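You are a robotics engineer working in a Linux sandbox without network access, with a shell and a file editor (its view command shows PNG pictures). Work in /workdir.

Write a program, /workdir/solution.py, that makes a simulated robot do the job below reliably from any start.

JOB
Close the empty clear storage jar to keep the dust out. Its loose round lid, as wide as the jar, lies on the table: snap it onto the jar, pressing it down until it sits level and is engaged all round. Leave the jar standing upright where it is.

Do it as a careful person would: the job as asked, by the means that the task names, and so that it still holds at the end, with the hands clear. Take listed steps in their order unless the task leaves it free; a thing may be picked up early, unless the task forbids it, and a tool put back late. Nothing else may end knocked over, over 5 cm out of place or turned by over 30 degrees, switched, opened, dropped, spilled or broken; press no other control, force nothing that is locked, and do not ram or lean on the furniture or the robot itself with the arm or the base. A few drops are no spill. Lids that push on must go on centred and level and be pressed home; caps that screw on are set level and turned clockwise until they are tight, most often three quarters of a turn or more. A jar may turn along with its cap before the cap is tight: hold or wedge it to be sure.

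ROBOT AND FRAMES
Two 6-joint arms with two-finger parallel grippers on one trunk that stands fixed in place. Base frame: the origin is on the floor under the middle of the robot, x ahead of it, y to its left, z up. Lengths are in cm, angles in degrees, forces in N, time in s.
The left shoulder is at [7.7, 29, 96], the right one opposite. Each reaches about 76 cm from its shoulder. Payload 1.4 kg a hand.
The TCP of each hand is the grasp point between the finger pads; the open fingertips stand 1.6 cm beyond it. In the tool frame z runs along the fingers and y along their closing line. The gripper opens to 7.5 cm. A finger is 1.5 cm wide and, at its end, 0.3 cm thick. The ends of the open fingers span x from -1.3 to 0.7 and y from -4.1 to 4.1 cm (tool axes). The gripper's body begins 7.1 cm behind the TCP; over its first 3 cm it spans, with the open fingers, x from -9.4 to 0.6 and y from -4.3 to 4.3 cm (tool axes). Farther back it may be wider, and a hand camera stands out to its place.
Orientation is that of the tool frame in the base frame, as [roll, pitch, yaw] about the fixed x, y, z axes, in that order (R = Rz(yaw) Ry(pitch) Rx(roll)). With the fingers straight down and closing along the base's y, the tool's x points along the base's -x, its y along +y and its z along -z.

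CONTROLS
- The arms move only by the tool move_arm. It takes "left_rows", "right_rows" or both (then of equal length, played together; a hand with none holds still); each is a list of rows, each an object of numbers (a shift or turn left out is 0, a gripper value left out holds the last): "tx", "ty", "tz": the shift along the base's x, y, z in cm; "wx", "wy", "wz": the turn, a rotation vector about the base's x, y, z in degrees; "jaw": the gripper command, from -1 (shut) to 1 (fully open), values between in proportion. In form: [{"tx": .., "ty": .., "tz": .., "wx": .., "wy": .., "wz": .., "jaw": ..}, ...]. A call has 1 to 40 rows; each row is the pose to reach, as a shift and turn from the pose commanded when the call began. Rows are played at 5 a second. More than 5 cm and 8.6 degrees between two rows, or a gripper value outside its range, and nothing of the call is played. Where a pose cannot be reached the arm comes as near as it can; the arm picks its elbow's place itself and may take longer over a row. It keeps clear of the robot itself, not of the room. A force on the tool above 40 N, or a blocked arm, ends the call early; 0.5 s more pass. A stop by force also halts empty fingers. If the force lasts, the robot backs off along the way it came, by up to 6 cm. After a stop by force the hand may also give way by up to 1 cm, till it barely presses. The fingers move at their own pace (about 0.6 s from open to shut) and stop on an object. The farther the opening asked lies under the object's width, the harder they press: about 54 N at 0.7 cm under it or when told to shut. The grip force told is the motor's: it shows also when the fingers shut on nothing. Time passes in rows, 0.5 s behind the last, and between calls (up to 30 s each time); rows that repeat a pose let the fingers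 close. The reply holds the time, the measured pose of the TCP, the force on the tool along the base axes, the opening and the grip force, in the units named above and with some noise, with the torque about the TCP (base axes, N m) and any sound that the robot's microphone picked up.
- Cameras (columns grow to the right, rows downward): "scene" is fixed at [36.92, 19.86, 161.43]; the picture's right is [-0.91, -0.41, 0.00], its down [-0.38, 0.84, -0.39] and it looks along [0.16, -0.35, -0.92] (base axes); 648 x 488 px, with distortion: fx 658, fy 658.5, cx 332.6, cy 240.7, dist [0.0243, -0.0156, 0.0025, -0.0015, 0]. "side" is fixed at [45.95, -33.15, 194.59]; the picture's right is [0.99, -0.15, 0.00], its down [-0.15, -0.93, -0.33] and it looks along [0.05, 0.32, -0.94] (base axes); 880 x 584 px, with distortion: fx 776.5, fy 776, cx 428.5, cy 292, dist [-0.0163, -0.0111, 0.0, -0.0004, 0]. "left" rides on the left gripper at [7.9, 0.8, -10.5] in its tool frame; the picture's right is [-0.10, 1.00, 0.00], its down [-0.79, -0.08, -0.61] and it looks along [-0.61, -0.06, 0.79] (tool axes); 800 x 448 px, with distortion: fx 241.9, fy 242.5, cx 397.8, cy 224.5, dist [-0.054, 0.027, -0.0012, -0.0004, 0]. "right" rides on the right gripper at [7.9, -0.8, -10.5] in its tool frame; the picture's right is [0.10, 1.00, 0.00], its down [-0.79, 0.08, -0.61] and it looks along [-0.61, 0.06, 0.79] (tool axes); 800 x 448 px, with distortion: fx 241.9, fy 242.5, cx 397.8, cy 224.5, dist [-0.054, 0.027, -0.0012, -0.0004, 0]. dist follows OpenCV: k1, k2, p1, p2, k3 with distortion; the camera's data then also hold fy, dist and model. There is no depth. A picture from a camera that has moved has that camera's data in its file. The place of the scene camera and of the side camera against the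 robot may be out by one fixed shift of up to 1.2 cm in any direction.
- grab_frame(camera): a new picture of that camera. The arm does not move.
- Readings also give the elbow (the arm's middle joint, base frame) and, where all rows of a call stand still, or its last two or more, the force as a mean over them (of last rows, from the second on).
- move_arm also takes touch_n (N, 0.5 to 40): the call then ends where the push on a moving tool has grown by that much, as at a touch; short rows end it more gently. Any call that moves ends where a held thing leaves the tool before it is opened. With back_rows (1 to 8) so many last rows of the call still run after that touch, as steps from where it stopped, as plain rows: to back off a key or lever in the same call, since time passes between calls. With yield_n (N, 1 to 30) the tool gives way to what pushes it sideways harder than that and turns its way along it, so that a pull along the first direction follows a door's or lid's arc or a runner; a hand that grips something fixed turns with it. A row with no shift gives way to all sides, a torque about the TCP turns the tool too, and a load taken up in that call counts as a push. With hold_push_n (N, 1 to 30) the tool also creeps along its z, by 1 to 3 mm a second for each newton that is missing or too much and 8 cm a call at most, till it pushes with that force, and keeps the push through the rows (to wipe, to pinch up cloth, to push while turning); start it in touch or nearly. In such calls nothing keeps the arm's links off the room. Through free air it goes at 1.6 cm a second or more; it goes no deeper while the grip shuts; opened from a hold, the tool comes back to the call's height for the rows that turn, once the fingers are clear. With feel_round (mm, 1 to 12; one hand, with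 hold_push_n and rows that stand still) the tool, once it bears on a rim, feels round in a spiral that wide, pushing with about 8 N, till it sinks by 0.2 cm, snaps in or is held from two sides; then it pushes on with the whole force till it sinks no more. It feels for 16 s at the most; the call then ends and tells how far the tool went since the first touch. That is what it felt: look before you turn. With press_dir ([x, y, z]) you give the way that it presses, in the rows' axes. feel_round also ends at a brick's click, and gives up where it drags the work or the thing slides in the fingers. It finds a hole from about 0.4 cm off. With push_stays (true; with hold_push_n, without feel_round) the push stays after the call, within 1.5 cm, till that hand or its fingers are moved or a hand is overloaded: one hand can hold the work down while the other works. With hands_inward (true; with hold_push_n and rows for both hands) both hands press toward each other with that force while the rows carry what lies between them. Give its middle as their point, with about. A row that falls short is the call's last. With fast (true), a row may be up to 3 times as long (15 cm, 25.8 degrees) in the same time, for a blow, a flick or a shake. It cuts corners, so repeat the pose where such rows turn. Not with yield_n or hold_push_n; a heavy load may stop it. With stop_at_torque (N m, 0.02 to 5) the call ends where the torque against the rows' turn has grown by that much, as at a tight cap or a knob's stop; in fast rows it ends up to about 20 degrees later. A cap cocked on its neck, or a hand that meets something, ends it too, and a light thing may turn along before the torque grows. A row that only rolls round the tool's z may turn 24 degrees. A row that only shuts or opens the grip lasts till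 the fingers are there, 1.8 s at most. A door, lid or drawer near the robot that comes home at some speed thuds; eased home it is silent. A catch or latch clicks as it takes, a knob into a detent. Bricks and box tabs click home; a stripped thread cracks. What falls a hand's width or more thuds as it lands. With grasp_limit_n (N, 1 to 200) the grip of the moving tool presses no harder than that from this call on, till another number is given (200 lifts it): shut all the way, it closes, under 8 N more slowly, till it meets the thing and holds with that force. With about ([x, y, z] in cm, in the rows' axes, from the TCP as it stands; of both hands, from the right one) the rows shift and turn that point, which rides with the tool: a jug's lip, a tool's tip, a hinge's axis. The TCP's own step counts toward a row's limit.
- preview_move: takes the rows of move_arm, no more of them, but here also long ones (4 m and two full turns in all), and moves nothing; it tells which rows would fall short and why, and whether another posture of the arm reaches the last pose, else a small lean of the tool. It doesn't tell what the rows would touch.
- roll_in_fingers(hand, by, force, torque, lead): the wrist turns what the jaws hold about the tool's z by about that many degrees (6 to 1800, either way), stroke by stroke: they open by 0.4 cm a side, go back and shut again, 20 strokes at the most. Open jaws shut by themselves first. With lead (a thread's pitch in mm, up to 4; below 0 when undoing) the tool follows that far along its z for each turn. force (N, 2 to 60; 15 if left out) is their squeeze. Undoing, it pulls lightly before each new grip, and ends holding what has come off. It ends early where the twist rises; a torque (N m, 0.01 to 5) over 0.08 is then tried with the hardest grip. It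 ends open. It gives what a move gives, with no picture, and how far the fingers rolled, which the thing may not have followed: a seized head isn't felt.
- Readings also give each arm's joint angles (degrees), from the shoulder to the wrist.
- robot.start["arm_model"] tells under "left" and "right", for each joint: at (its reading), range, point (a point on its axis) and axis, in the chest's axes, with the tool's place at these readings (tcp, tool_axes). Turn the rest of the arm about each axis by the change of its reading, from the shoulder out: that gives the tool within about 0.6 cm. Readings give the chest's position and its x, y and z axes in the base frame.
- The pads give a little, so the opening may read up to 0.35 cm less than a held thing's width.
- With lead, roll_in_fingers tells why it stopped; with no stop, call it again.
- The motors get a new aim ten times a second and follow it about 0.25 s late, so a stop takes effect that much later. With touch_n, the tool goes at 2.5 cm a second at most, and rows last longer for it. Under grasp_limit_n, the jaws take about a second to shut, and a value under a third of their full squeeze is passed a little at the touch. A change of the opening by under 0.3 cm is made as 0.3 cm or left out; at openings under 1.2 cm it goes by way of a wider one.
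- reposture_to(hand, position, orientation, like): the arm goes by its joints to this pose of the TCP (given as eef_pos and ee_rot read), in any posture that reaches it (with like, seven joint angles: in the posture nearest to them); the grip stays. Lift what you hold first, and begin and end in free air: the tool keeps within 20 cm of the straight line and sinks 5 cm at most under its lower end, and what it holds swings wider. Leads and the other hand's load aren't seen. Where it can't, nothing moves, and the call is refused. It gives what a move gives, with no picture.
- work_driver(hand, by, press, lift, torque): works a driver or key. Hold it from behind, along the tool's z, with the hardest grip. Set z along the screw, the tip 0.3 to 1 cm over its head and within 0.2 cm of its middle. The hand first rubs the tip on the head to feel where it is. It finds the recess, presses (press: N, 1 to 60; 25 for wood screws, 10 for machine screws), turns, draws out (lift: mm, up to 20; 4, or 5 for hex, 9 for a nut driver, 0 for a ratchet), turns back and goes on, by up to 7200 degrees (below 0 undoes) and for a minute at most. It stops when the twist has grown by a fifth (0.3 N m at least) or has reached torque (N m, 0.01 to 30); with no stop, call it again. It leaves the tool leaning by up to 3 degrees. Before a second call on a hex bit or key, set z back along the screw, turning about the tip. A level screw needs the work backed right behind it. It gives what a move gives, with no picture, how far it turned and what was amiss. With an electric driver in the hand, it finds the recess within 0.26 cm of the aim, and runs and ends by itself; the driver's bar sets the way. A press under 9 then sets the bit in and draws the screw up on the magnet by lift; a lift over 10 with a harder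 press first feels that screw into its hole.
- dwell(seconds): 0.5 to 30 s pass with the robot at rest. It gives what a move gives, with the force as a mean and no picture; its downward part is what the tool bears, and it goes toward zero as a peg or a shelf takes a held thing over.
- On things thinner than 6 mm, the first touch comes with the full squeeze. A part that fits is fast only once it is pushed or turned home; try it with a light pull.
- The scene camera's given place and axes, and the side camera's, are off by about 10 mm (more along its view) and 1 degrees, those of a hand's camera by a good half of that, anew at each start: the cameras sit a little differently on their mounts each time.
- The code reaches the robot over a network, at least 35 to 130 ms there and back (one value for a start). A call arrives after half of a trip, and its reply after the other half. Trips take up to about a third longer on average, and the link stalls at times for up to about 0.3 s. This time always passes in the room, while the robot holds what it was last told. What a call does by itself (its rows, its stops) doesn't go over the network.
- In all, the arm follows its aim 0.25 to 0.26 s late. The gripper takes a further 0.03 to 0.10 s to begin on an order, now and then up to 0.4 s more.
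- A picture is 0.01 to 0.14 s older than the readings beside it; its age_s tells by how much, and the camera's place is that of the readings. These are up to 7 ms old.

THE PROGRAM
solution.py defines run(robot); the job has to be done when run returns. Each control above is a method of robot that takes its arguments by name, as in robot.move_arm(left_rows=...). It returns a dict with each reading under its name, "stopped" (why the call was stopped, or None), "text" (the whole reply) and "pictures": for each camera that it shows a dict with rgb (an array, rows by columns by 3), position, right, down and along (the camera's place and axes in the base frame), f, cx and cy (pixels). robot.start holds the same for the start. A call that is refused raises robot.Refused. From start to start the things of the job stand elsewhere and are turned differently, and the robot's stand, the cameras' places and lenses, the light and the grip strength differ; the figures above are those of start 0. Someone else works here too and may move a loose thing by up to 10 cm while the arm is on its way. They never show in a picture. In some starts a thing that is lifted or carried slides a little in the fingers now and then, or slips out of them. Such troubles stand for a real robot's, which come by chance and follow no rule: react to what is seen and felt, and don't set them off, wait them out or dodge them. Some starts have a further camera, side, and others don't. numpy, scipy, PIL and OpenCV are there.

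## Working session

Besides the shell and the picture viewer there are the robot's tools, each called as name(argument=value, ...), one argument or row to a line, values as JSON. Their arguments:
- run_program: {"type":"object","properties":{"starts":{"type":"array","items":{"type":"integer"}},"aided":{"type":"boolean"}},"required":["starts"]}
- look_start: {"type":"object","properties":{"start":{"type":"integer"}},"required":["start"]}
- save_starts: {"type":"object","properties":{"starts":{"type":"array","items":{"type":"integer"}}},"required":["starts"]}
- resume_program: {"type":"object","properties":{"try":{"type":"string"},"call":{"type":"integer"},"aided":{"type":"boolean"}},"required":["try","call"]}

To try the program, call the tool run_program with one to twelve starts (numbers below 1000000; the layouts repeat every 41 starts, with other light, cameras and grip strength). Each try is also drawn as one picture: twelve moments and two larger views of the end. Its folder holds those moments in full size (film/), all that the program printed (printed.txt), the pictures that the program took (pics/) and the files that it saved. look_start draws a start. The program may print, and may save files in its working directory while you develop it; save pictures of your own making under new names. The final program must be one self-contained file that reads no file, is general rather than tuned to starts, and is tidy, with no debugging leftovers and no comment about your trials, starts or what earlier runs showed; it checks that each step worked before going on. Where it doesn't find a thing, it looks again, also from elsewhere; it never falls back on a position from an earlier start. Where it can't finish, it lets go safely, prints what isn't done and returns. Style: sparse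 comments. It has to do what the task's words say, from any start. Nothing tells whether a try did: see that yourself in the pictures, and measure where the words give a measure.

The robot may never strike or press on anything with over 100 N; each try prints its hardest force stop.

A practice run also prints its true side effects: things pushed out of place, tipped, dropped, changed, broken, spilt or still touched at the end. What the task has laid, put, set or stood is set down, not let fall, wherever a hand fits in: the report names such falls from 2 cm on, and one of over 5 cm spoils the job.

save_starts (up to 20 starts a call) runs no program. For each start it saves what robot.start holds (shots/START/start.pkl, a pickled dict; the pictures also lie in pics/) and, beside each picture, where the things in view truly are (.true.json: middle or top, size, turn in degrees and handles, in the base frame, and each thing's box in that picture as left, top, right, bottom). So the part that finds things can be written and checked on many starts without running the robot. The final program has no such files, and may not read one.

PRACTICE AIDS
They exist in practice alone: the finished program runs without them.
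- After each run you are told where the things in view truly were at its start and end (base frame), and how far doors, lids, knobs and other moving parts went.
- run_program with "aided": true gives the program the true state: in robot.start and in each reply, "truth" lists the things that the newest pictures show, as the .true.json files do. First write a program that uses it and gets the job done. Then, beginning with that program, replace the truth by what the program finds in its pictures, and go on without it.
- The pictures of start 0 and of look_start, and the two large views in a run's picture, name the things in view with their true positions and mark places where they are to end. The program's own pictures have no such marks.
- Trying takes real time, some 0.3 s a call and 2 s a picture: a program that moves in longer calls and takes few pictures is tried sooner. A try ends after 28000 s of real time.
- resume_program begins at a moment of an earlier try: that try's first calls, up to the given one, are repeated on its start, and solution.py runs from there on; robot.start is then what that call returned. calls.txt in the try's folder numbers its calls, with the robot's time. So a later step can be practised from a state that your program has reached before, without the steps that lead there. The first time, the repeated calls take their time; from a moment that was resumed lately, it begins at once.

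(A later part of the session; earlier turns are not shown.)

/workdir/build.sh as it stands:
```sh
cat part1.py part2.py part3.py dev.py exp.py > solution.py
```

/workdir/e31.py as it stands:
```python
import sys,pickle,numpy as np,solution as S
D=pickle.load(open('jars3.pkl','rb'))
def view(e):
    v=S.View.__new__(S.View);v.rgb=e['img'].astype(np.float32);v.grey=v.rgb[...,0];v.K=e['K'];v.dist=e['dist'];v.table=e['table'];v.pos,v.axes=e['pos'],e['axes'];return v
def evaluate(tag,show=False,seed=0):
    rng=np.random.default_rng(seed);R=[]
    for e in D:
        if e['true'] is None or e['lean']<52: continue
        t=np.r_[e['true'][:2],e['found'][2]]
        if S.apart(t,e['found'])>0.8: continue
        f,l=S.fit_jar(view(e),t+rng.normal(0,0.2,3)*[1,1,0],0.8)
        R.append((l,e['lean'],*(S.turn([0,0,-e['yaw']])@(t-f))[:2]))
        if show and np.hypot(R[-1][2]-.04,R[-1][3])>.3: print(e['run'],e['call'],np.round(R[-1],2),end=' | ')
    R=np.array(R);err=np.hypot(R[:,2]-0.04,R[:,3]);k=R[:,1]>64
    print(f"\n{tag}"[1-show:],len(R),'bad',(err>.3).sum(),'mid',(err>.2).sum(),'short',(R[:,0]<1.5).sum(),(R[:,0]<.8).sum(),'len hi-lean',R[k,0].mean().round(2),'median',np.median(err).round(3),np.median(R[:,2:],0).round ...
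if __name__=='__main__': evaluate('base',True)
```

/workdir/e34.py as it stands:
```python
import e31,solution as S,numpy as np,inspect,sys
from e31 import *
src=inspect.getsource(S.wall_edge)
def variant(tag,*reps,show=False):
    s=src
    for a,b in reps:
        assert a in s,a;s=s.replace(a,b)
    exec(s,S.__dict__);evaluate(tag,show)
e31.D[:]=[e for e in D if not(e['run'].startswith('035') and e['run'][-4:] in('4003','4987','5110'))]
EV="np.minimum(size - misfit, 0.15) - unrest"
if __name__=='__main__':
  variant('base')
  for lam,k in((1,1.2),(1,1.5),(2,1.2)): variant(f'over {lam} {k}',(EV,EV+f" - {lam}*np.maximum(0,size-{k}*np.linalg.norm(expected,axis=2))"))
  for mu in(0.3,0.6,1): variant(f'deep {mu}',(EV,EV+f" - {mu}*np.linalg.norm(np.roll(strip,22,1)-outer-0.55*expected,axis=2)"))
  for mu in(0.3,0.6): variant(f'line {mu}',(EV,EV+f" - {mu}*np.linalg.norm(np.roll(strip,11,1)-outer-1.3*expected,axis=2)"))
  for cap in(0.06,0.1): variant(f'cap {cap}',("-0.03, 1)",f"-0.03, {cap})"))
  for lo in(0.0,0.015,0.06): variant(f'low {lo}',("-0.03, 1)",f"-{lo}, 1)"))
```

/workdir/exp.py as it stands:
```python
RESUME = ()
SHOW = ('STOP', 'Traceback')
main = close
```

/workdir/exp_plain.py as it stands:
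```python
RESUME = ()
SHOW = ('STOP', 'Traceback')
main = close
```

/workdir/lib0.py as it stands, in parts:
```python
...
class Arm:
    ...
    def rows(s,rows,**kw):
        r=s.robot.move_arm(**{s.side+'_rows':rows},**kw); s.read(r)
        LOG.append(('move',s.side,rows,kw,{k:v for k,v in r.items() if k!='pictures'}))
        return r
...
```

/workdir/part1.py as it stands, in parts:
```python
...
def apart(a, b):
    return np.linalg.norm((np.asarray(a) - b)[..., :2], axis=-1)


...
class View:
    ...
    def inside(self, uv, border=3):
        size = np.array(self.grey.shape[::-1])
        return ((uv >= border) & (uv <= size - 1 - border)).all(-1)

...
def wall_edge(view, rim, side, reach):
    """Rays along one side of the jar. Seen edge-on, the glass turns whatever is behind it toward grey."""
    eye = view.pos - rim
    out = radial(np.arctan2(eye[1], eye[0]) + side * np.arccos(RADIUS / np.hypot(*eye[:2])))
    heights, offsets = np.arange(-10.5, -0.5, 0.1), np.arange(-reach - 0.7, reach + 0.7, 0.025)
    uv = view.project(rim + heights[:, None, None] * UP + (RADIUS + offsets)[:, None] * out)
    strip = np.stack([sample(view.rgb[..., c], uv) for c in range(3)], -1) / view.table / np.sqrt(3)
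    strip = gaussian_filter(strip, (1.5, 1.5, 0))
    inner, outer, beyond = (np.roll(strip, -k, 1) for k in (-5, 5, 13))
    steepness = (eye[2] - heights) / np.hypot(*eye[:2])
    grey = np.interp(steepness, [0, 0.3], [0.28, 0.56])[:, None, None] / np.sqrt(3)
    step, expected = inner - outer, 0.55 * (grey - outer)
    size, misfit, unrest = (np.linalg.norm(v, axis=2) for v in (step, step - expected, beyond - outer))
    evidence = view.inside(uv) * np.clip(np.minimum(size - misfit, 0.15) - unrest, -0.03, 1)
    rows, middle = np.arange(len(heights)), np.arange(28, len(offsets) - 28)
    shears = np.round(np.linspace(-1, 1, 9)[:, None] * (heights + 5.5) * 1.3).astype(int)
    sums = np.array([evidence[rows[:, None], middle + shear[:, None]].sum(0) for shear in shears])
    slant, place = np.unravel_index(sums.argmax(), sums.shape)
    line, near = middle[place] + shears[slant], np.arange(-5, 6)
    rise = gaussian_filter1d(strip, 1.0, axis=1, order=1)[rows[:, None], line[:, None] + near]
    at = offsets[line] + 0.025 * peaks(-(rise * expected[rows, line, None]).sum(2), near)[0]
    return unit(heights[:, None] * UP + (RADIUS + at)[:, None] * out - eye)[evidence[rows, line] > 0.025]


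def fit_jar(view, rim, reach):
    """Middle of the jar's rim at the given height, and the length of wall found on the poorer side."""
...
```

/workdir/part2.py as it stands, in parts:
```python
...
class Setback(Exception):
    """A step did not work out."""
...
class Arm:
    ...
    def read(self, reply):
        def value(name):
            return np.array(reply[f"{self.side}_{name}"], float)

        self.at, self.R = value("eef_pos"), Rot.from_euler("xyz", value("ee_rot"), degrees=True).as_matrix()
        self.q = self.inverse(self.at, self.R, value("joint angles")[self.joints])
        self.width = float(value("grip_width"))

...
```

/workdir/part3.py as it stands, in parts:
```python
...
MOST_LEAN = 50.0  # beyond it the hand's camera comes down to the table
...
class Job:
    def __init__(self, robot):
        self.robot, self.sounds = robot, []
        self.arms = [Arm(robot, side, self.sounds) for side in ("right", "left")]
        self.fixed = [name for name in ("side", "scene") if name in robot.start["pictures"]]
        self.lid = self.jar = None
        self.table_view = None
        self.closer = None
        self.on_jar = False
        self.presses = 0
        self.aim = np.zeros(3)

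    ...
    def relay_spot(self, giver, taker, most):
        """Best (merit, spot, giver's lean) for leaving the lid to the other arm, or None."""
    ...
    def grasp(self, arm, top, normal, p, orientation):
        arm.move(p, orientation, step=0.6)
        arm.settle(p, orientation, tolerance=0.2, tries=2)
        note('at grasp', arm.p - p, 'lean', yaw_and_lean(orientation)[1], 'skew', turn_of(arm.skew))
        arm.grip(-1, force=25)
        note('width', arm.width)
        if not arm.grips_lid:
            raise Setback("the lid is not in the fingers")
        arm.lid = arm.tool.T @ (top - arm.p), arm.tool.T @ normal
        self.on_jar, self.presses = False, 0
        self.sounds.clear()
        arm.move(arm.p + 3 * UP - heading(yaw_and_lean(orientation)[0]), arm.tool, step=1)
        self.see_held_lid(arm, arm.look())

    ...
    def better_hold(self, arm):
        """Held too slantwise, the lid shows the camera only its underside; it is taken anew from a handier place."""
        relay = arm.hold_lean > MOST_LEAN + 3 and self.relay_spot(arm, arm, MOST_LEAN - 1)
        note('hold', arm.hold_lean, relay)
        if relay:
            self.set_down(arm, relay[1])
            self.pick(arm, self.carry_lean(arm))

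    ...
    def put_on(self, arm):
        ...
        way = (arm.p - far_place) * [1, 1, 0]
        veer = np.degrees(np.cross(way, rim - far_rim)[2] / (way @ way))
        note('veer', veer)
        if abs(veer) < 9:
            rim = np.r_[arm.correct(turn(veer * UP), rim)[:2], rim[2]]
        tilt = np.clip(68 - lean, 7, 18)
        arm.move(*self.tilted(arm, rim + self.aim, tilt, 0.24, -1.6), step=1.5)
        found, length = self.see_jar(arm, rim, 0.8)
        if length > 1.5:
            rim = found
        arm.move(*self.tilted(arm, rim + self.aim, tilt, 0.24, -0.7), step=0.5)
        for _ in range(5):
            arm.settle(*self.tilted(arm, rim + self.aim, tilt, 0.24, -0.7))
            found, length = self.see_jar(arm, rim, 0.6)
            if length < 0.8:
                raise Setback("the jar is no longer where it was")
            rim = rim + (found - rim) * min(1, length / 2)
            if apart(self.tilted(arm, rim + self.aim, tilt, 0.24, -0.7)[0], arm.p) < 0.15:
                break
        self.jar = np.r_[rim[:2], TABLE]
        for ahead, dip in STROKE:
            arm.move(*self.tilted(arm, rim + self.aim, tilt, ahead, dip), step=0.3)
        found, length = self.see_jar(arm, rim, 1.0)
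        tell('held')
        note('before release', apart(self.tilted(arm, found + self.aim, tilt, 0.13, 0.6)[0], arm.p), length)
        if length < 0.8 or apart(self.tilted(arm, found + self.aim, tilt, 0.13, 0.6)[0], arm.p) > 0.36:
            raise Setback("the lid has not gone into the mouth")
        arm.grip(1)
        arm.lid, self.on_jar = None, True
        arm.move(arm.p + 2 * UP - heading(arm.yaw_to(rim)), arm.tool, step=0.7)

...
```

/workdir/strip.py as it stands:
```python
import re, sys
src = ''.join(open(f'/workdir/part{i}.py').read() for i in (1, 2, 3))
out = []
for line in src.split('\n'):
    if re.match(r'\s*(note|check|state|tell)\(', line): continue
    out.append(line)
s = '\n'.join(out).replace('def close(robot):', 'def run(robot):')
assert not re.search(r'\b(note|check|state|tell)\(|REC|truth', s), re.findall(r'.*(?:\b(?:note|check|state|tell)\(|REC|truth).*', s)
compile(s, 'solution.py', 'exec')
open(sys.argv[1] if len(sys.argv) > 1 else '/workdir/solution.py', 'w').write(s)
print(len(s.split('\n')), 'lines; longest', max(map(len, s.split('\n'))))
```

```bash
cd /workdir; cat > e35.py <<'E'
from e34 import *
OLD="    evidence = view.inside(uv) * np.clip(np.minimum(size - misfit, 0.15) - unrest, -0.03, 1)\n"
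def sep(extra,lo=0.03):
    return (OLD,OLD+f"    likeness = view.inside(uv) * np.maximum(np.minimum(size - misfit, 0.15) - unrest - {extra}, -{lo})\n"),("evidence[rows[:, None], middle","likeness[rows[:, None], middle")
deep="np.linalg.norm(np.roll(strip,22,1)-outer-0.55*expected,axis=2)"
line="np.linalg.norm(np.roll(strip,11,1)-outer-1.3*expected,axis=2)"
for mu in(0.4,0.7,1): variant(f'deep {mu}',*sep(f'{mu}*{deep}'))
variant('both',*sep(f'0.4*{deep}-0.4*{line}'))
variant('both lo',*sep(f'0.4*{deep}-0.4*{line}',0.015))
variant('deep lo',*sep(f'0.7*{deep}',0.015))
variant('deep .5 + rows',(EV,EV+f" - 0.6*{deep}"),("> 0.025]","> 0.0]"),show=True)
variant('deep .7',*sep(f'0.7*{deep}'),show=True)
E
python3 e35.py
```

```text
deep 0.4 282 bad 7 mid 35 short 6 2 len hi-lean 3.26 median 0.09 [ 0.04 -0.01]
deep 0.7 282 bad 6 mid 29 short 9 2 len hi-lean 3.18 median 0.089 [ 0.04 -0.01]
deep 1 282 bad 6 mid 25 short 9 0 len hi-lean 3.15 median 0.087 [ 0.04 -0.01]
both 282 bad 8 mid 32 short 6 1 len hi-lean 3.25 median 0.089 [ 0.05 -0.01]
both lo 282 bad 7 mid 33 short 7 0 len hi-lean 3.24 median 0.088 [ 0.05 -0.01]
deep lo 282 bad 6 mid 27 short 8 1 len hi-lean 3.19 median 0.087 [ 0.05 -0.01]
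028_start80 55 [ 3.3  63.04 -0.3  -0.09] | 033_start3032 80 [ 2.9  67.31 -0.28 -0.  ] | 033_start3037 156 [ 4.7  69.64  0.59 -0.09] | 036_start5438 66 [ 3.1  66.46  0.34 -0.06] | 
deep .5 + rows 282 bad 4 mid 21 short 6 2 len hi-lean 3.03 median 0.083 [ 0.05 -0.  ]
028_start80 50 [ 2.3  64.23 -0.27 -0.09] | 028_start80 55 [ 3.   63.04 -0.31 -0.09] | 033_start3032 80 [ 2.7  67.31 -0.35 -0.05] | 033_start3037 156 [ 4.9  69.64  0.59 -0.09] | 035_start5028 47 [ 2.9  70.1  -0.26 -0.11] | 035_start5028 52 [ 2.9  69.6  -0.48 -0.02] | 
deep .7 282 bad 6 mid 29 short 9 2 len hi-lean 3.18 median 0.089 [ 0.04 -0.01]
```

```bash
cd /workdir; cat > e36.py <<'E'
from e34 import *
def far(tag):
    rng=np.random.default_rng(0);R=[]
    for e in D:
        if e['lean']>=52: continue
        f,l=S.fit_jar(view(e),e['found']+rng.normal(0,0.4,3)*[1,1,0],1.5);R.append((l,S.apart(f,e['found'])))
    R=np.array(R);print(tag,len(R),np.percentile(R[:,0],[0,2,10,50]),np.sort(R[:,1])[-4:].round(2))
far('base')
variant('deep',(EV,EV+" - 0.6*np.linalg.norm(np.roll(strip,21,1)-outer-0.6*expected,axis=2)"),show=True);far('deep')
variant('deep',(EV,EV+" - 0.6*np.linalg.norm(np.roll(strip,21,1)-outer-0.6*expected,axis=2)"),("> 0.025]","> 0.015]"));far('deep')
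variant('deep',(EV,EV+" - 0.8*np.maximum(np.linalg.norm(np.roll(strip,21,1)-outer-0.6*expected,axis=2)-0.03,0)"));far('deep')
R=[(e['run'],e['call'],round(S.fit_jar(view(e),e['found'],0.6)[1],1)) for e in D if e['lean']>52 and e['true'] is None]
print(len(R),[r for r in R if r[2]<1.5])
E
python3 e36.py
```

```text
base 130 [5.5  6.33 7.19 8.85] [0.12 0.12 0.14 0.15]
033_start3037 156 [ 4.4  69.64  0.6  -0.09] | 036_start5438 66 [ 2.7  66.46  0.36 -0.08] | 
deep 282 bad 2 mid 17 short 11 0 len hi-lean 2.78 median 0.081 [ 0.07 -0.  ]
deep 130 [2.4  3.67 6.09 8.55] [0.13 0.13 0.14 0.15]
deep 282 bad 3 mid 20 short 10 0 len hi-lean 2.88 median 0.079 [ 0.06 -0.  ]
deep 130 [2.6  3.76 6.1  8.6 ] [0.11 0.13 0.14 0.14]
deep 282 bad 1 mid 16 short 10 0 len hi-lean 2.87 median 0.081 [ 0.06 -0.  ]
deep 130 [3.1  3.81 6.09 8.5 ] [0.12 0.14 0.14 0.15]
107 [('034_start4003', 125, np.float64(1.3))]
```

```bash
cd /workdir; cp part1.py part1_v4.py; python3 - <<'E'
s=open('part1.py').read()
def rep(a,b):
    global s
    assert s.count(a)==1,(s.count(a),a)
    s=s.replace(a,b)
rep("""    inner, outer, beyond = (np.roll(strip, -k, 1) for k in (-5, 5, 13))
""","""    deep, inner, outer, beyond = (np.roll(strip, -k, 1) for k in (-21, -5, 5, 13))
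""")
rep("""    size, misfit, unrest = (np.linalg.norm(v, axis=2) for v in (step, step - expected, beyond - outer))
    evidence = view.inside(uv) * np.clip(np.minimum(size - misfit, 0.15) - unrest, -0.03, 1)
""","""    size, misfit, unrest, opacity = (np.linalg.norm(v, axis=2) for v in (
        step, step - expected, beyond - outer, deep - outer - 0.6 * expected))
    evidence = np.minimum(size - misfit, 0.15) - unrest - 0.8 * np.maximum(opacity - 0.03, 0)
    evidence = view.inside(uv) * np.maximum(evidence, -0.03)
""")
open('part1.py','w').write(s)
s=open('part3.py').read()
rep("""            if length < 0.8:
                raise Setback("the jar is no longer where it was")
            rim = rim + (found - rim) * min(1, length / 2)
""","""            if length < 0.5:
                raise Setback("the jar is no longer where it was")
            rim = rim + (found - rim) * min(1, length / 2.5)
""")
rep("""        if length > 1.5:
            rim = found
""","""        rim = rim + (found - rim) * min(1, length / 1.5)
""")
rep("if length < 0.8 or apart","if length < 0.5 or apart")
open('part3.py','w').write(s)
E
sh build.sh; python3 e31.py; python3 -c "
print([ (s,s%41) for s in (5520,5561,5602,5643,5684,5725,5514,5555,5525,5527,5532,5533)])"
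```

```text
033_start3037 156 [ 4.5  69.64  0.61 -0.09] | 035_start4003 54 [ 1.   70.13  0.39 -0.05] | 035_start4003 58 [ 1.1  68.93  0.46 -0.04] | 035_start4987 70 [ 1.8  69.86 -0.81  0.19] | 035_start4987 91 [ 6.2  52.19  0.36 -0.03] | 035_start4987 100 [ 6.9  53.34  0.38 -0.09] | 036_start5438 66 [ 2.9  66.46  0.34 -0.06] | 
base 300 bad 7 mid 24 short 12 0 len hi-lean 2.81 median 0.085 [ 0.06 -0.  ]
[(5520, 26), (5561, 26), (5602, 26), (5643, 26), (5684, 26), (5725, 26), (5514, 20), (5555, 20), (5525, 31), (5527, 33), (5532, 38), (5533, 39)]
```

run_program(
  starts=[5192,5520,5561,5602,5643,5684,5725,5514,5525,5527,5532,5533],
  aided=true,
)

```text
start 5192: the program ran to its end; ended at 182 s after 71 calls; force stops 0; side effects: none; picture: runs/037_start5192/film.png
truly, at the start (base frame, cm): glass storage jar middle [68.6, 7.6, 79.7], turned 154.0 degrees
truly, at the end (base frame, cm): glass storage jar middle [68.7, 7.7, 79.7], turned 153.0 degrees
truly, parts that move: temperature dial turns from 0 (shut) to 270 (open) degrees: 0 at the start, 0 to 0 on the way, 0 at the end
The lid is snapped on and sits level.

start 5520: the program ran to its end; ended at 186 s after 75 calls; force stops 0; side effects: none; picture: runs/037_start5520/film.png
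truly, at the start (base frame, cm): glass storage jar middle [68.6, 7.6, 79.7], turned 154.0 degrees
truly, at the end (base frame, cm): glass storage jar middle [68.6, 7.6, 79.7], turned 154.0 degrees
truly, parts that move: temperature dial turns from 0 (shut) to 270 (open) degrees: 0 at the start, 0 to 0 on the way, 0 at the end
The lid is snapped on and sits level.

start 5561: the program ran to its end; ended at 184 s after 71 calls; force stops 0; side effects: none; picture: runs/037_start5561/film.png
truly, at the start (base frame, cm): glass storage jar middle [68.6, 7.6, 79.7], turned 154.0 degrees; lid middle [69.0, -5.0, 74.9], turned -90.0 degrees
truly, at the end (base frame, cm): glass storage jar middle [68.6, 7.6, 79.7], turned 154.0 degrees
truly, parts that move: temperature dial turns from 0 (shut) to 270 (open) degrees: 0 at the start, 0 to 0 on the way, 0 at the end
The lid is snapped on and sits level.

start 5602: the program ran to its end; ended at 122 s after 51 calls; force stops 0; side effects: none; picture: runs/037_start5602/film.png
truly, at the start (base frame, cm): glass storage jar middle [68.6, 7.6, 79.7], turned 154.0 degrees
truly, at the end (base frame, cm): glass storage jar middle [68.7, 7.7, 79.7], turned 153.0 degrees
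truly, parts that move: temperature dial turns from 0 (shut) to 270 (open) degrees: 0 at the start, 0 to 0 on the way, 0 at the end
The lid is snapped on and sits level.

start 5643: the program ran to its end; ended at 186 s after 70 calls; force stops 0; side effects: none; picture: runs/037_start5643/film.png
truly, at the start (base frame, cm): glass storage jar middle [68.6, 7.6, 79.7], turned 154.0 degrees
truly, at the end (base frame, cm): glass storage jar middle [68.6, 7.6, 79.7], turned 154.0 degrees
truly, parts that move: temperature dial turns from 0 (shut) to 270 (open) degrees: 0 at the start, 0 to 0 on the way, 0 at the end
The lid is snapped on and sits level.

start 5684: the program ran to its end; ended at 115 s after 48 calls; force stops 0; side effects: none; picture: runs/037_start5684/film.png
truly, at the start (base frame, cm): glass storage jar middle [68.6, 7.6, 79.7], turned 154.0 degrees; lid middle [69.0, -5.0, 74.9], turned -90.0 degrees
truly, at the end (base frame, cm): glass storage jar middle [68.6, 7.6, 79.7], turned 153.0 degrees
truly, parts that move: temperature dial turns from 0 (shut) to 270 (open) degrees: 0 at the start, 0 to 0 on the way, 0 at the end
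The lid is snapped on and sits level.

start 5725: the program ran to its end; ended at 191 s after 75 calls; force stops 0; side effects: none; picture: runs/037_start5725/film.png
truly, at the start (base frame, cm): glass storage jar middle [68.6, 7.6, 79.7], turned 154.0 degrees; lid middle [69.0, -5.0, 74.9], turned -90.0 degrees
truly, at the end (base frame, cm): glass storage jar middle [68.6, 7.6, 79.7], turned 154.0 degrees
truly, parts that move: temperature dial turns from 0 (shut) to 270 (open) degrees: 0 at the start, 0 to 0 on the way, 0 at the end
The lid is snapped on and sits level.

start 5514: the program ran to its end; ended at 182 s after 71 calls; force stops 0; side effects: none; picture: runs/037_start5514/film.png
truly, at the start (base frame, cm): glass storage jar middle [66.8, 10.9, 79.7], turned -18.0 degrees
truly, at the end (base frame, cm): glass storage jar middle [66.8, 10.9, 79.7], turned -18.0 degrees; lid middle [66.8, 10.9, 85.8], turned -79.0 degrees
truly, parts that move: temperature dial turns from 0 (shut) to 270 (open) degrees: 0 at the start, 0 to 0 on the way, 0 at the end; soldering station switch turns from 0 (shut) to 24 (open) degrees: -0 at the start, -0 to -0 on the way, -0 at the end
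The lid is snapped on and sits level.

start 5525: the program ran to its end; ended at 115 s after 48 calls; force stops 0; side effects: none; picture: runs/037_start5525/film.png
truly, at the start (base frame, cm): glass storage jar middle [73.1, -3.5, 79.7], turned 75.0 degrees
truly, at the end (base frame, cm): glass storage jar middle [73.3, -3.4, 79.7], turned 75.0 degrees
truly, parts that move: temperature dial turns from 0 (shut) to 270 (open) degrees: 0 at the start, 0 to 0 on the way, 0 at the end; meter range dial turns from 0 (shut) to 180 (open) degrees: 0 at the start, 0 to 0 on the way, 0 at the end
The lid is snapped on and sits level.

start 5527: the program ran to its end; ended at 170 s after 72 calls; force stops 0; side effects: none; picture: runs/037_start5527/film.png
truly, at the start (base frame, cm): glass storage jar middle [75.1, 6.1, 79.7], turned 22.0 degrees; lid middle [64.0, -10.0, 74.9], turned -90.0 degrees
truly, at the end (base frame, cm): glass storage jar middle [75.1, 6.1, 79.7], turned 22.0 degrees
truly, parts that move: temperature dial turns from 0 (shut) to 270 (open) degrees: 0 at the start, 0 to 0 on the way, 0 at the end; meter range dial turns from 0 (shut) to 180 (open) degrees: 0 at the start, 0 to 0 on the way, 0 at the end
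The lid is snapped on and sits level.

start 5532: the program ran to its end; ended at 171 s after 71 calls; force stops 0; side effects: none; picture: runs/037_start5532/film.png
truly, at the start (base frame, cm): glass storage jar middle [76.6, 12.4, 79.7], turned -177.0 degrees; lid middle [69.0, -10.0, 74.9], turned -90.0 degrees
truly, at the end (base frame, cm): glass storage jar middle [76.7, 12.4, 79.7], turned -177.0 degrees
truly, parts that move: temperature dial turns from 0 (shut) to 270 (open) degrees: 0 at the start, 0 to 0 on the way, 0 at the end; volume shaft turns from 0 (shut) to 300 (open) degrees: 0 at the start, 0 to 0 on the way, 0 at the end; meter range dial turns from 0 (shut) to 180 (open) degrees: 0 at the start, 0 to 0 on the way, 0 at the end
The lid is snapped on and sits level.

start 5533: the program ran to its end; ended at 180 s after 71 calls; force stops 0; side effects: none; picture: runs/037_start5533/film.png
truly, at the start (base frame, cm): glass storage jar middle [68.6, 3.6, 79.7], turned 21.0 degrees; lid middle [64.0, -10.0, 74.9], turned -90.0 degrees
truly, at the end (base frame, cm): glass storage jar middle [68.6, 3.6, 79.7], turned 21.0 degrees
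truly, parts that move: temperature dial turns from 0 (shut) to 270 (open) degrees: 0 at the start, 0 to 0 on the way, 0 at the end; meter range dial turns from 0 (shut) to 180 (open) degrees: 0 at the start, 0 to 0 on the way, 0 at the end
The lid is snapped on and sits level.
```

```bash
cd /workdir; cat > sm.sh <<'E'
for d in runs/$1*; do echo "${d#runs/} pick $(grep -E 'at grasp' $d/notes.txt | sed -E 's/.*lean ([0-9.]+).*/\1/' | tr '\n' ' ')hold $(grep '] hold' $d/notes.txt | awk '{print $3}' | tr '\n' ' ')br $(grep 'before release' $d/notes.txt | awk '{print $4"/"$5}' | tr '\n' ' ')cen $(grep 'centring' $d/notes.txt | awk '{print $NF}' | tr '\n' ' ')$(grep HEARD $d/notes.txt | awk '{print $3}' | tr '\n' ' ')$(grep 'T held' $d/notes.txt | sed -E 's/.*lid-rim (\[[^]]*\]).*/\1/' | tr '\n' ' ')"; done
E
sh sm.sh 037
```

```text
037_start5192 pick 50.00 48.00 hold 48.15 br 0.06/1.70 cen 9.20 9.10 snap [-0.3   0.1   1.25] 
037_start5514 pick 48.00 48.50 hold 47.71 br 0.06/4.70 cen 9.10 9.40 snap [-0.4   0.2   1.15] 
037_start5520 pick 50.00 51.50 hold 50.17 br 0.12/3.00 cen 9.20 9.10 snap [-0.4   0.2   1.25] 
037_start5525 pick 47.00 hold 43.76 br 0.10/1.90 cen 3.60 2.80 snap [-0.5  -0.3   1.45] 
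037_start5527 pick 36.00 47.00 hold 45.42 br 0.15/2.20 cen 5.60 5.70 snap [-0.3   0.1   1.25] 
037_start5532 pick 42.50 48.00 hold 46.55 br 0.05/2.30 cen 6.90 4.80 snap [-0.4   0.1   1.15] 
037_start5533 pick 36.00 48.00 hold 46.78 br 0.07/2.70 cen 7.80 7.70 snap [-0.2   0.1   1.25] 
037_start5561 pick 49.50 51.00 hold 49.88 br 0.30/1.50 cen 8.90 8.80 snap [-0.3   0.1   1.25] 
037_start5602 pick 50.50 hold 51.52 br 0.14/3.80 cen 7.00 7.40 snap [-0.5  -0.2   1.15] 
037_start5643 pick 50.00 50.50 hold 50.10 br 0.13/3.70 cen 8.70 8.60 snap [-0.4   0.2   1.05] 
037_start5684 pick 50.50 hold 50.83 br 0.01/3.80 cen 7.00 6.60 snap [-0.3  -0.2   1.05] 
037_start5725 pick 51.50 54.50 hold 50.81 br 0.23/2.90 cen 9.30 9.40 snap [-0.3   0.1   0.95] 
```

View /workdir/runs/037_start5684/film.png

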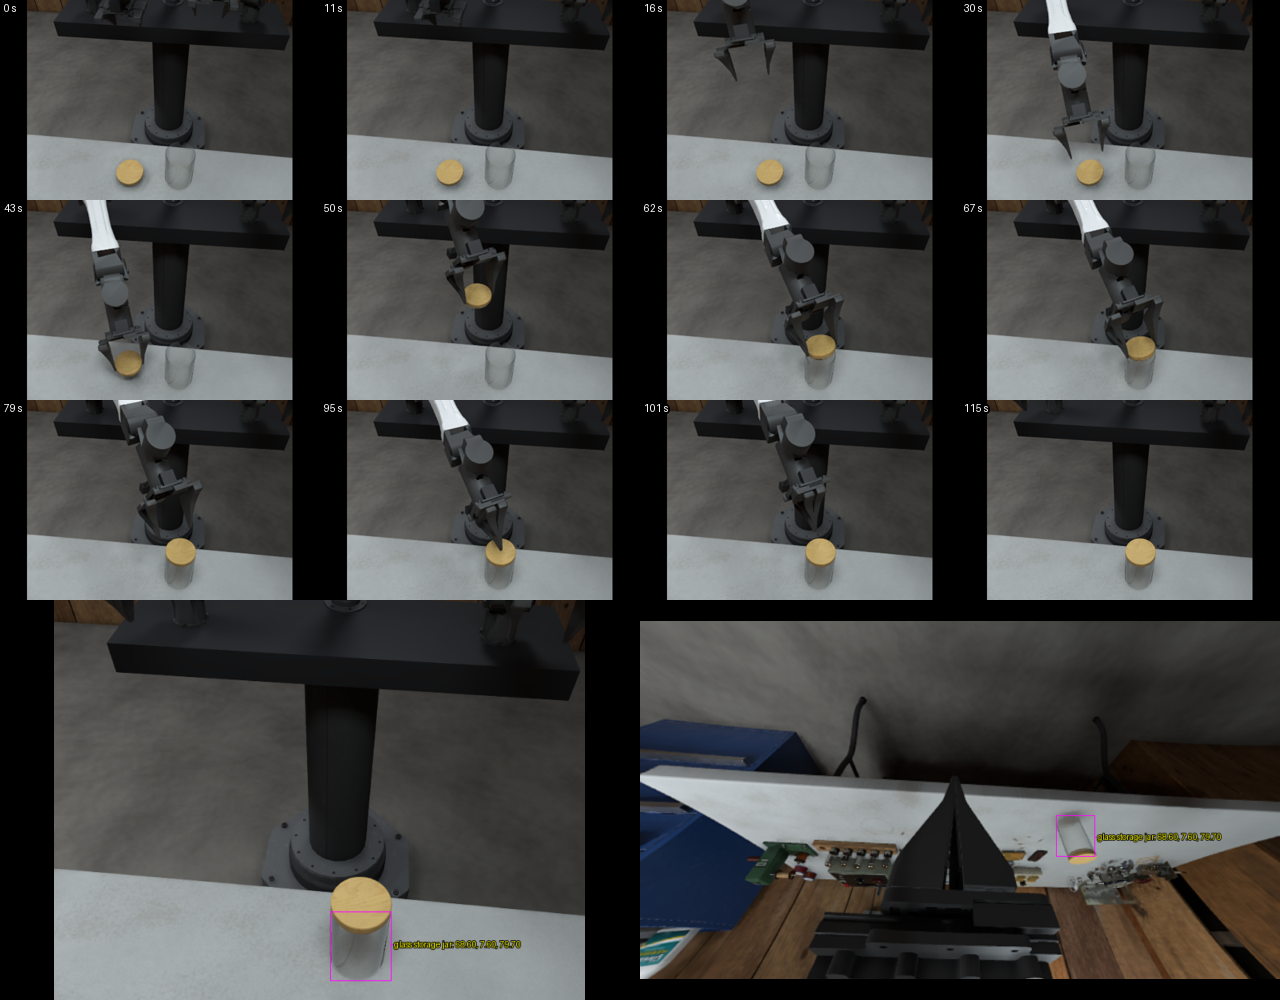

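```bash
cd /workdir; cat exp_fault.py; cat faults.txt
```

```text
import os
RESUME = ()
SHOW = ('STOP', 'Traceback', 'FAULT')
def main(robot, fault=None):
    faults = [] if fault else open("/workdir/faults.txt").read().split()
    for k, fault in enumerate(faults):
        try: os.close(os.open(f'/tmp/fault_{k}', os.O_CREAT | os.O_EXCL)); break
        except FileExistsError: pass
    note('FAULT', fault)
    def hook(name, nth, act, after=True):
        old, n = getattr(Job, name), [0]
        def new(self, *a, **k):
            n[0] += 1
            if not after and n[0] == nth: act(self, *a)
            r = old(self, *a, **k)
            if after and n[0] == nth: r = act(self, *a) or r
            return r
        setattr(Job, name, new)
    def drop(J, arm, *a):
        note('FAULT drop at', arm.p)
        arm.play([arm.q] * 3, 1); arm.play([arm.q] * 4, -1)
        arm.look(); tell()
        raise Setback('dropped')
    def high_drop(J, arm, *a):
        arm.move(*J.above(arm, arm.p, arm.tool)); drop(J, arm)
    def shift_lid(J, *a): J.lid = J.lid + [0, -8, 0]
    def shift_jar(J, *a): J.jar = J.jar + [-5, 8, 0]
    if fault == 'drop_low': hook('grasp', 1, drop)
    if fault == 'drop_high': hook('find_jar', 1, high_drop, after=False)
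    if fault == 'drop_far': hook('find_jar', 1, drop)
    if fault == 'drop_near': hook('see_jar', 1, drop)
    if fault == 'drop_over': hook('see_jar', 2, drop)
    if fault == 'drop_mouth': hook('see_jar', 3, drop)
    if fault == 'lid1': hook('look_over', 1, shift_lid)
    if fault == 'lid2': hook('see_lid', 3, shift_lid, after=False)
    if fault == 'lid3': hook('see_lid', 4, shift_lid, after=False)
    if fault == 'jar1': hook('find_jar', 1, shift_jar, after=False)
    if fault.startswith('aim'):
        old_init = Job.__init__
        def init(J, robot): old_init(J, robot); J.aim = np.array([float(v) for v in fault.split(',')[1:]])
        Job.__init__ = init
        hook('inspect', 1, lambda J, *a: setattr(J, 'aim', np.zeros(3)))
    if fault.startswith('stroke'):
        old_t = Job.tilted; d = np.array([float(v) for v in fault.split(',')[1:]]); n = [0]
        def tilted(J, arm, rim, tilt, ahead, dip):
            if (ahead, dip) in STROKE and n[0] < 3: n[0] += 1; rim = rim + d
            return old_t(J, arm, rim, tilt, ahead, dip)
        Job.tilted = tilted
    if fault == 'deaf':
        old_l = Arm.listen; n = [0]
        def listen(arm, reply):
            if 'snap' in str(reply.get('heard')) and not n[0]: n[0] = 1; return
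            old_l(arm, reply)
        Arm.listen = listen
    if fault == 'blind':
        old = Job.survey
        Job.survey = lambda J, views: old(J, views[len(J.fixed):])
    close(robot)
    for name in ('side', 'scene'):
        if name in robot.start['pictures']: robot.grab_frame(camera=name); tell('FAULT end')
stroke,0.8,0,0 stroke,0,0.7,0 stroke,-0.8,0,0 aim,0.6,0,0 aim,-0.6,0,0 aim,0,0.7,0 aim,0,-0.7,0 aim,0,0.5,0 aim,0,-0.5,0 aim,0.5,0.5,0 aim,-0.5,-0.5,0 deaf
```

```bash
cd /workdir; python3 - <<'E'
s=open('exp_fault.py').read()
s=s.replace("    if fault == 'deaf':","""    if fault == 'steep':
        old_p = Job.pick; done = []
        def pick(J, arm, lean):
            if arm is J.closer and not done: done.append(1); lean = 58
            return old_p(J, arm, lean)
        Job.pick = pick
    if fault == 'deaf':""")
s=s.replace("SHOW = ('STOP', 'Traceback', 'FAULT')","SHOW = ('STOP', 'Traceback', 'FAULT', '] hold')")
open('exp_fault.py','w').write(s)
E
echo "steep steep steep steep steep steep aim,0.6,0,0 aim,-0.6,0,0 aim,0,0.7,0 aim,0,-0.7,0 aim,0.5,0.5,0 aim,-0.5,-0.5,0" > faults.txt; rm -f /tmp/fault_*; cp exp_fault.py exp.py; sh build.sh
```

```text
(no output)
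```

run_program(
  starts=[5766,5807,6001,6002,6003,6004,6005,6006,6007,6008,6009,6010],
  aided=true,
)

```text
start 5766: the program ran to its end; ended at 241 s after 115 calls; force stops 0; side effects: none; picture: runs/038_start5766/film.png
truly, at the start (base frame, cm): glass storage jar middle [68.6, 7.6, 79.7], turned 154.0 degrees; lid middle [69.0, -5.0, 74.9], turned -90.0 degrees
truly, at the end (base frame, cm): glass storage jar middle [68.9, 7.6, 79.7], turned 151.0 degrees
truly, parts that move: temperature dial turns from 0 (shut) to 270 (open) degrees: 0 at the start, 0 to 0 on the way, 0 at the end
Setback: the lid lay askew.
The lid is snapped on and sits level.
[0] FAULT aim,-0.6,0,0
[20] hold 48.49 False
[50] hold 76.11 (np.float64(4.927275403997054), array([66.47, -6.  , 75.78]), np.float64(41.0))

start 5807: the program ran to its end; ended at 228 s after 94 calls; force stops 0; side effects: none; picture: runs/038_start5807/film.png
truly, at the start (base frame, cm): glass storage jar middle [68.6, 7.6, 79.7], turned 154.0 degrees
truly, at the end (base frame, cm): glass storage jar middle [68.6, 7.6, 79.7], turned 154.0 degrees
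truly, parts that move: temperature dial turns from 0 (shut) to 270 (open) degrees: 0 at the start, 0 to 0 on the way, 0 at the end; volume shaft turns from 0 (shut) to 300 (open) degrees: 0 at the start, 0 to 0 on the way, 0 at the end
The lid is snapped on and sits level.
[0] FAULT steep
[42] hold 65.77 (np.float64(4.916813019059418), array([64.41, 20.  , 75.78]), 36)

start 6001: the program ran to its end; ended at 317 s after 149 calls; force stops 0; side effects: none; picture: runs/038_start6001/film.png
truly, at the start (base frame, cm): glass storage jar middle [66.6, -5.0, 79.7], turned -180.0 degrees; lid middle [69.0, -15.0, 74.9], turned -90.0 degrees
truly, at the end (base frame, cm): glass storage jar middle [65.8, -5.5, 79.7], turned -179.0 degrees
truly, parts that move: temperature dial turns from 0 (shut) to 270 (open) degrees: 0 at the start, 0 to 0 on the way, 0 at the end
Setback: the lid is not in the fingers.
Setback: the lid lay askew.
Setback: the lid lay askew.
The lid is snapped on and sits level.
[0] FAULT aim,0.6,0,0
[21] hold 44.96 False
[65] hold 39.98 False
[97] hold 54.33 (np.float64(5.436903225091878), array([ 69.81, -20.  ,  75.78]), np.float64(40.0))

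start 6002: the program ran to its end; ended at 163 s after 70 calls; force stops 0; side effects: none; picture: runs/038_start6002/film.png
truly, at the start (base frame, cm): glass storage jar middle [72.0, 10.0, 79.7], turned -3.0 degrees; lid middle [59.0, -5.0, 74.9], turned -90.0 degrees
truly, at the end (base frame, cm): glass storage jar middle [72.0, 10.0, 79.7], turned -2.0 degrees
truly, parts that move: temperature dial turns from 0 (shut) to 270 (open) degrees: 0 at the start, 0 to 0 on the way, 0 at the end; meter range dial turns from 0 (shut) to 180 (open) degrees: 0 at the start, 0 to 0 on the way, 0 at the end
The lid is snapped on and sits level.
[0] FAULT steep
[19] hold 61.22 (np.float64(5.157272861057805), array([59.08, -6.  , 75.78]), np.float64(38.5))

start 6003: the program ran to its end; ended at 176 s after 79 calls; force stops 0; side effects: none; picture: runs/038_start6003/film.png
truly, at the start (base frame, cm): glass storage jar middle [69.1, -5.3, 79.7], turned 104.0 degrees; lid middle [69.0, -15.0, 74.9], turned -90.0 degrees
truly, at the end (base frame, cm): glass storage jar middle [69.2, -5.2, 79.7], turned 105.0 degrees
truly, parts that move: temperature dial turns from 0 (shut) to 270 (open) degrees: 0 at the start, 0 to 0 on the way, 0 at the end; soldering station switch turns from 0 (shut) to 24 (open) degrees: -0 at the start, -0 to -0 on the way, -0 at the end; meter range dial turns from 0 (shut) to 180 (open) degrees: 0 at the start, 0 to 0 on the way, 0 at the end
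Setback: the lid lay askew.
The lid is snapped on and sits level.
[0] FAULT aim,0.5,0.5,0
[18] hold 45.40 False
[48] hold 39.85 False

start 6004: the program ran to its end; ended at 176 s after 80 calls; force stops 0; side effects: none; picture: runs/038_start6004/film.png
truly, at the start (base frame, cm): glass storage jar middle [64.3, 28.9, 79.7], turned 128.0 degrees; lid middle [64.0, -5.0, 74.9], turned -90.0 degrees
truly, at the end (base frame, cm): glass storage jar middle [63.6, 28.7, 79.7], turned 125.0 degrees; lid middle [63.6, 28.7, 85.8], turned -56.0 degrees
truly, parts that move: temperature dial turns from 0 (shut) to 270 (open) degrees: 0 at the start, 0 to 0 on the way, 0 at the end; volume shaft turns from 0 (shut) to 300 (open) degrees: 0 at the start, 0 to 0 on the way, 0 at the end
Setback: the lid lay askew.
The lid is snapped on and sits level.
[0] FAULT aim,0,0.7,0
[19] hold 48.51 False
[49] hold 31.53 False
[79]    T FAULT end lid-rim [0.   0.   0.35] tilt 0 jar [63.6, 28.7, 79.7] 0
[80]    T FAULT end lid-rim [0.   0.   0.35] tilt 0 jar [63.6, 28.7, 79.7] 0

start 6005: the program ran to its end; ended at 158 s after 67 calls; force stops 0; side effects: none; picture: runs/038_start6005/film.png
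truly, at the start (base frame, cm): glass storage jar middle [68.3, 15.5, 79.7], turned -67.0 degrees; lid middle [64.0, -5.0, 74.9], turned -90.0 degrees
truly, at the end (base frame, cm): glass storage jar middle [68.4, 15.5, 79.7], turned -67.0 degrees; lid middle [68.4, 15.5, 85.8], turned -71.0 degrees
truly, parts that move: temperature dial turns from 0 (shut) to 270 (open) degrees: 0 at the start, 0 to 0 on the way, 0 at the end; meter range dial turns from 0 (shut) to 180 (open) degrees: 0 at the start, 0 to 0 on the way, 0 at the end
The lid is snapped on and sits level.
[0] FAULT steep
[19] hold 57.99 (np.float64(5.530357707730862), array([61.44, -4.  , 75.78]), np.float64(41.0))
[66]    T FAULT end lid-rim [0.   0.   0.35] tilt 0 jar [68.4, 15.5, 79.7] 0
[67]    T FAULT end lid-rim [0.   0.   0.35] tilt 0 jar [68.4, 15.5, 79.7] 0

start 6006: the program ran to its end; ended at 231 s after 97 calls; force stops 0; side effects: none; picture: runs/038_start6006/film.png
truly, at the start (base frame, cm): glass storage jar middle [66.8, 10.9, 79.7], turned -18.0 degrees; lid middle [69.0, -10.0, 74.9], turned -90.0 degrees
truly, at the end (base frame, cm): glass storage jar middle [66.9, 10.9, 79.7], turned -18.0 degrees; lid middle [66.8, 10.9, 85.8], turned -94.0 degrees
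truly, parts that move: temperature dial turns from 0 (shut) to 270 (open) degrees: 0 at the start, 0 to 0 on the way, 0 at the end
The lid is snapped on and sits level.
[0] FAULT steep
[41] hold 61.92 (np.float64(-8.413653802050355), array([65.56, -2.  , 75.78]), np.float64(48.5))
[96]    T FAULT end lid-rim [-0.1   0.    0.35] tilt 0 jar [66.9, 10.9, 79.7] 0
[97]    T FAULT end lid-rim [-0.1   0.    0.35] tilt 0 jar [66.9, 10.9, 79.7] 0

start 6007: the program ran to its end; ended at 209 s after 92 calls; force stops 0; side effects: none; picture: runs/038_start6007/film.png
truly, at the start (base frame, cm): glass storage jar middle [60.6, 15.8, 79.7], turned -34.0 degrees; lid middle [59.0, -15.0, 74.9], turned -90.0 degrees
truly, at the end (base frame, cm): glass storage jar middle [60.6, 15.8, 79.7], turned -34.0 degrees; lid middle [60.6, 15.8, 85.7], turned -52.0 degrees
truly, parts that move: temperature dial turns from 0 (shut) to 270 (open) degrees: 0 at the start, 0 to 0 on the way, 0 at the end; volume shaft turns from 0 (shut) to 300 (open) degrees: 0 at the start, 0 to 0 on the way, 0 at the end
The lid is snapped on and sits level.
[0] FAULT steep
[42] hold 58.43 (np.float64(5.53920595429075), array([ 56.65, -10.  ,  75.78]), np.float64(40.0))
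[91]    T FAULT end lid-rim [0.   0.   0.25] tilt 0 jar [60.6, 15.8, 79.7] 0
[92]    T FAULT end lid-rim [0.   0.   0.25] tilt 0 jar [60.6, 15.8, 79.7] 0

start 6008: the program ran to its end; ended at 209 s after 106 calls; force stops 0; side effects: none; picture: runs/038_start6008/film.png
truly, at the start (base frame, cm): glass storage jar middle [60.1, -0.3, 79.7], turned -143.0 degrees; lid middle [64.0, -10.0, 74.9], turned -90.0 degrees
truly, at the end (base frame, cm): glass storage jar middle [60.1, -0.3, 79.7], turned -142.0 degrees; lid middle [60.1, -0.3, 85.7], turned -94.0 degrees
truly, parts that move: temperature dial turns from 0 (shut) to 270 (open) degrees: 0 at the start, 0 to 0 on the way, 0 at the end
Setback: the lid lay askew.
The lid is snapped on and sits level.
[0] FAULT steep
[19] hold 51.48 False
[63] hold 47.13 False
[105]    T FAULT end lid-rim [0.   0.   0.25] tilt 0 jar [60.1, -0.3, 79.7] 0
[106]    T FAULT end lid-rim [0.   0.   0.25] tilt 0 jar [60.1, -0.3, 79.7] 0

start 6009: the program ran to its end; ended at 295 s after 137 calls; force stops 0; side effects: none; picture: runs/038_start6009/film.png
truly, at the start (base frame, cm): glass storage jar middle [73.1, 3.9, 79.7], turned -106.0 degrees; lid middle [64.0, -15.0, 74.9], turned -90.0 degrees
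truly, at the end (base frame, cm): glass storage jar middle [73.3, 4.2, 79.7], turned -99.0 degrees
truly, parts that move: temperature dial turns from 0 (shut) to 270 (open) degrees: 0 at the start, 0 to 0 on the way, 0 at the end; meter range dial turns from 0 (shut) to 180 (open) degrees: 0 at the start, 0 to 0 on the way, 0 at the end
Setback: the lid is not in the fingers.
Setback: the lid lay askew.
The lid is snapped on and sits level.
[0] FAULT aim,-0.5,-0.5,0
[41] hold 45.53 False
[86] hold 65.21 (np.float64(4.916894117800988), array([ 58.8 , -10.  ,  75.78]), np.float64(44.5))

start 6010: the program ran to its end; ended at 216 s after 108 calls; force stops 0; side effects: none; picture: runs/038_start6010/film.png
truly, at the start (base frame, cm): glass storage jar middle [66.0, -5.3, 79.7], turned -109.0 degrees; lid middle [59.0, -15.0, 74.9], turned -90.0 degrees
truly, at the end (base frame, cm): glass storage jar middle [66.2, -5.1, 79.7], turned -113.0 degrees
truly, parts that move: meter range dial turns from 0 (shut) to 180 (open) degrees: 0 at the start, 0 to 0 on the way, 0 at the end; temperature dial turns from 0 (shut) to 270 (open) degrees: 0 at the start, 0 to 0 on the way, 0 at the end
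Setback: the lid has not gone into the mouth.
Setback: the lid lay askew.
The lid is snapped on and sits level.
[0] FAULT aim,0,-0.7,0
[19] hold 35.67 False
[39] hold 40.64 False
[77] hold 44.96 False
```

```bash
cd /workdir; python3 - <<'E'
s=open('part3.py').read()
def rep(a,b):
    global s
    assert s.count(a)==1,(s.count(a),a)
    s=s.replace(a,b)
rep("""        self.on_jar, self.presses = False, 0
""","""        self.grasp_lean, self.on_jar, self.presses = arm.hold_lean, False, 0
""")
rep("""        self.closer = None
""","""        self.closer = None
        self.grasp_lean = 0.0
""")
rep("""        relay = arm.hold_lean > MOST_LEAN + 3 and self.relay_spot(arm, arm, MOST_LEAN - 1)
""","""        relay = max(self.grasp_lean, arm.hold_lean) > MOST_LEAN + 3 and self.relay_spot(arm, arm, MOST_LEAN - 1)
""")
open('part3.py','w').write(s)
E
cp exp_plain.py exp.py; sh build.sh; python3 strip.py /workdir/final_check.py; python3 -m pyflakes final_check.py 2>&1 | head; awk 'length>120{print FILENAME": "FNR": "length}' final_check.py; sed -n '/^class Job/,$p' final_check.py | sed -n '150,175p'; grep -n "#" final_check.py | cut -c1-140
```

```text
1069 lines; longest 124
python3.13: No module named pyflakes
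final_check.py: 133: 121
final_check.py: 380: 123
final_check.py: 814: 123
final_check.py: 977: 124
            arm.move(home, pose(0, 10))

    # The lid on the table

    def see_lid(self, arm, view, reach):
        """The lid as this hand sees it; lying flat, it also shows the hand which way is up."""
        expected = self.lid + arm.height_error * UP
        top, normal, share = search_lid(view, expected, reach)
        if reach < 10:
            top, normal, share = best_fit([(top, normal, share), *follow_lid(view, expected, UP)])
        if share < 0.55 or angle(normal, UP) > 13:
            raise Setback("the lid is not seen lying flat where it was")
        top = arm.correct(swing(normal, UP), top)
        arm.place_camera(view)
        arm.height_error = top[2] - LID_TOP
        self.lid = np.r_[top[:2], LID_TOP]
        return top

    def look_over(self, arm, back, height, lean):
        """A picture from above and behind the lid, with the places of lid and jar brought up to date."""
        yaw = np.clip(arm.yaw_to(self.lid), -20, 20)
        p = np.r_[self.lid[:2], height] - back * heading(yaw)
        self.travel(arm, p, arm.reaching(p, yaw, lean))
        view = arm.look()
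        if not arm.calibrated and lean < 30:
            arm.calibrate(view)
18:WALL_EDGE = RADIUS + 0.022  # where the wall's blurred edge shows
352:# Per joint: the command offset that friction swallows (degrees) and the stiffness (N m/rad).
570:MOST_LEAN = 50.0  # beyond it the hand's camera comes down to the table
571:STROKE = (0.24, 0), (0.1, 0.62), (-0.1, 0.92)  # (ahead, dip): into the mouth, then back against its near wall
572:# Points on the open hand and the lid in it (tool frame).
612:    # Finding the things and a way to them
726:    # Moving about
750:    # The lid on the table
886:    # The lid on the jar
929:        # If the jar seems to drift aside as the hand nears it, the hand heads elsewhere than thought.
```

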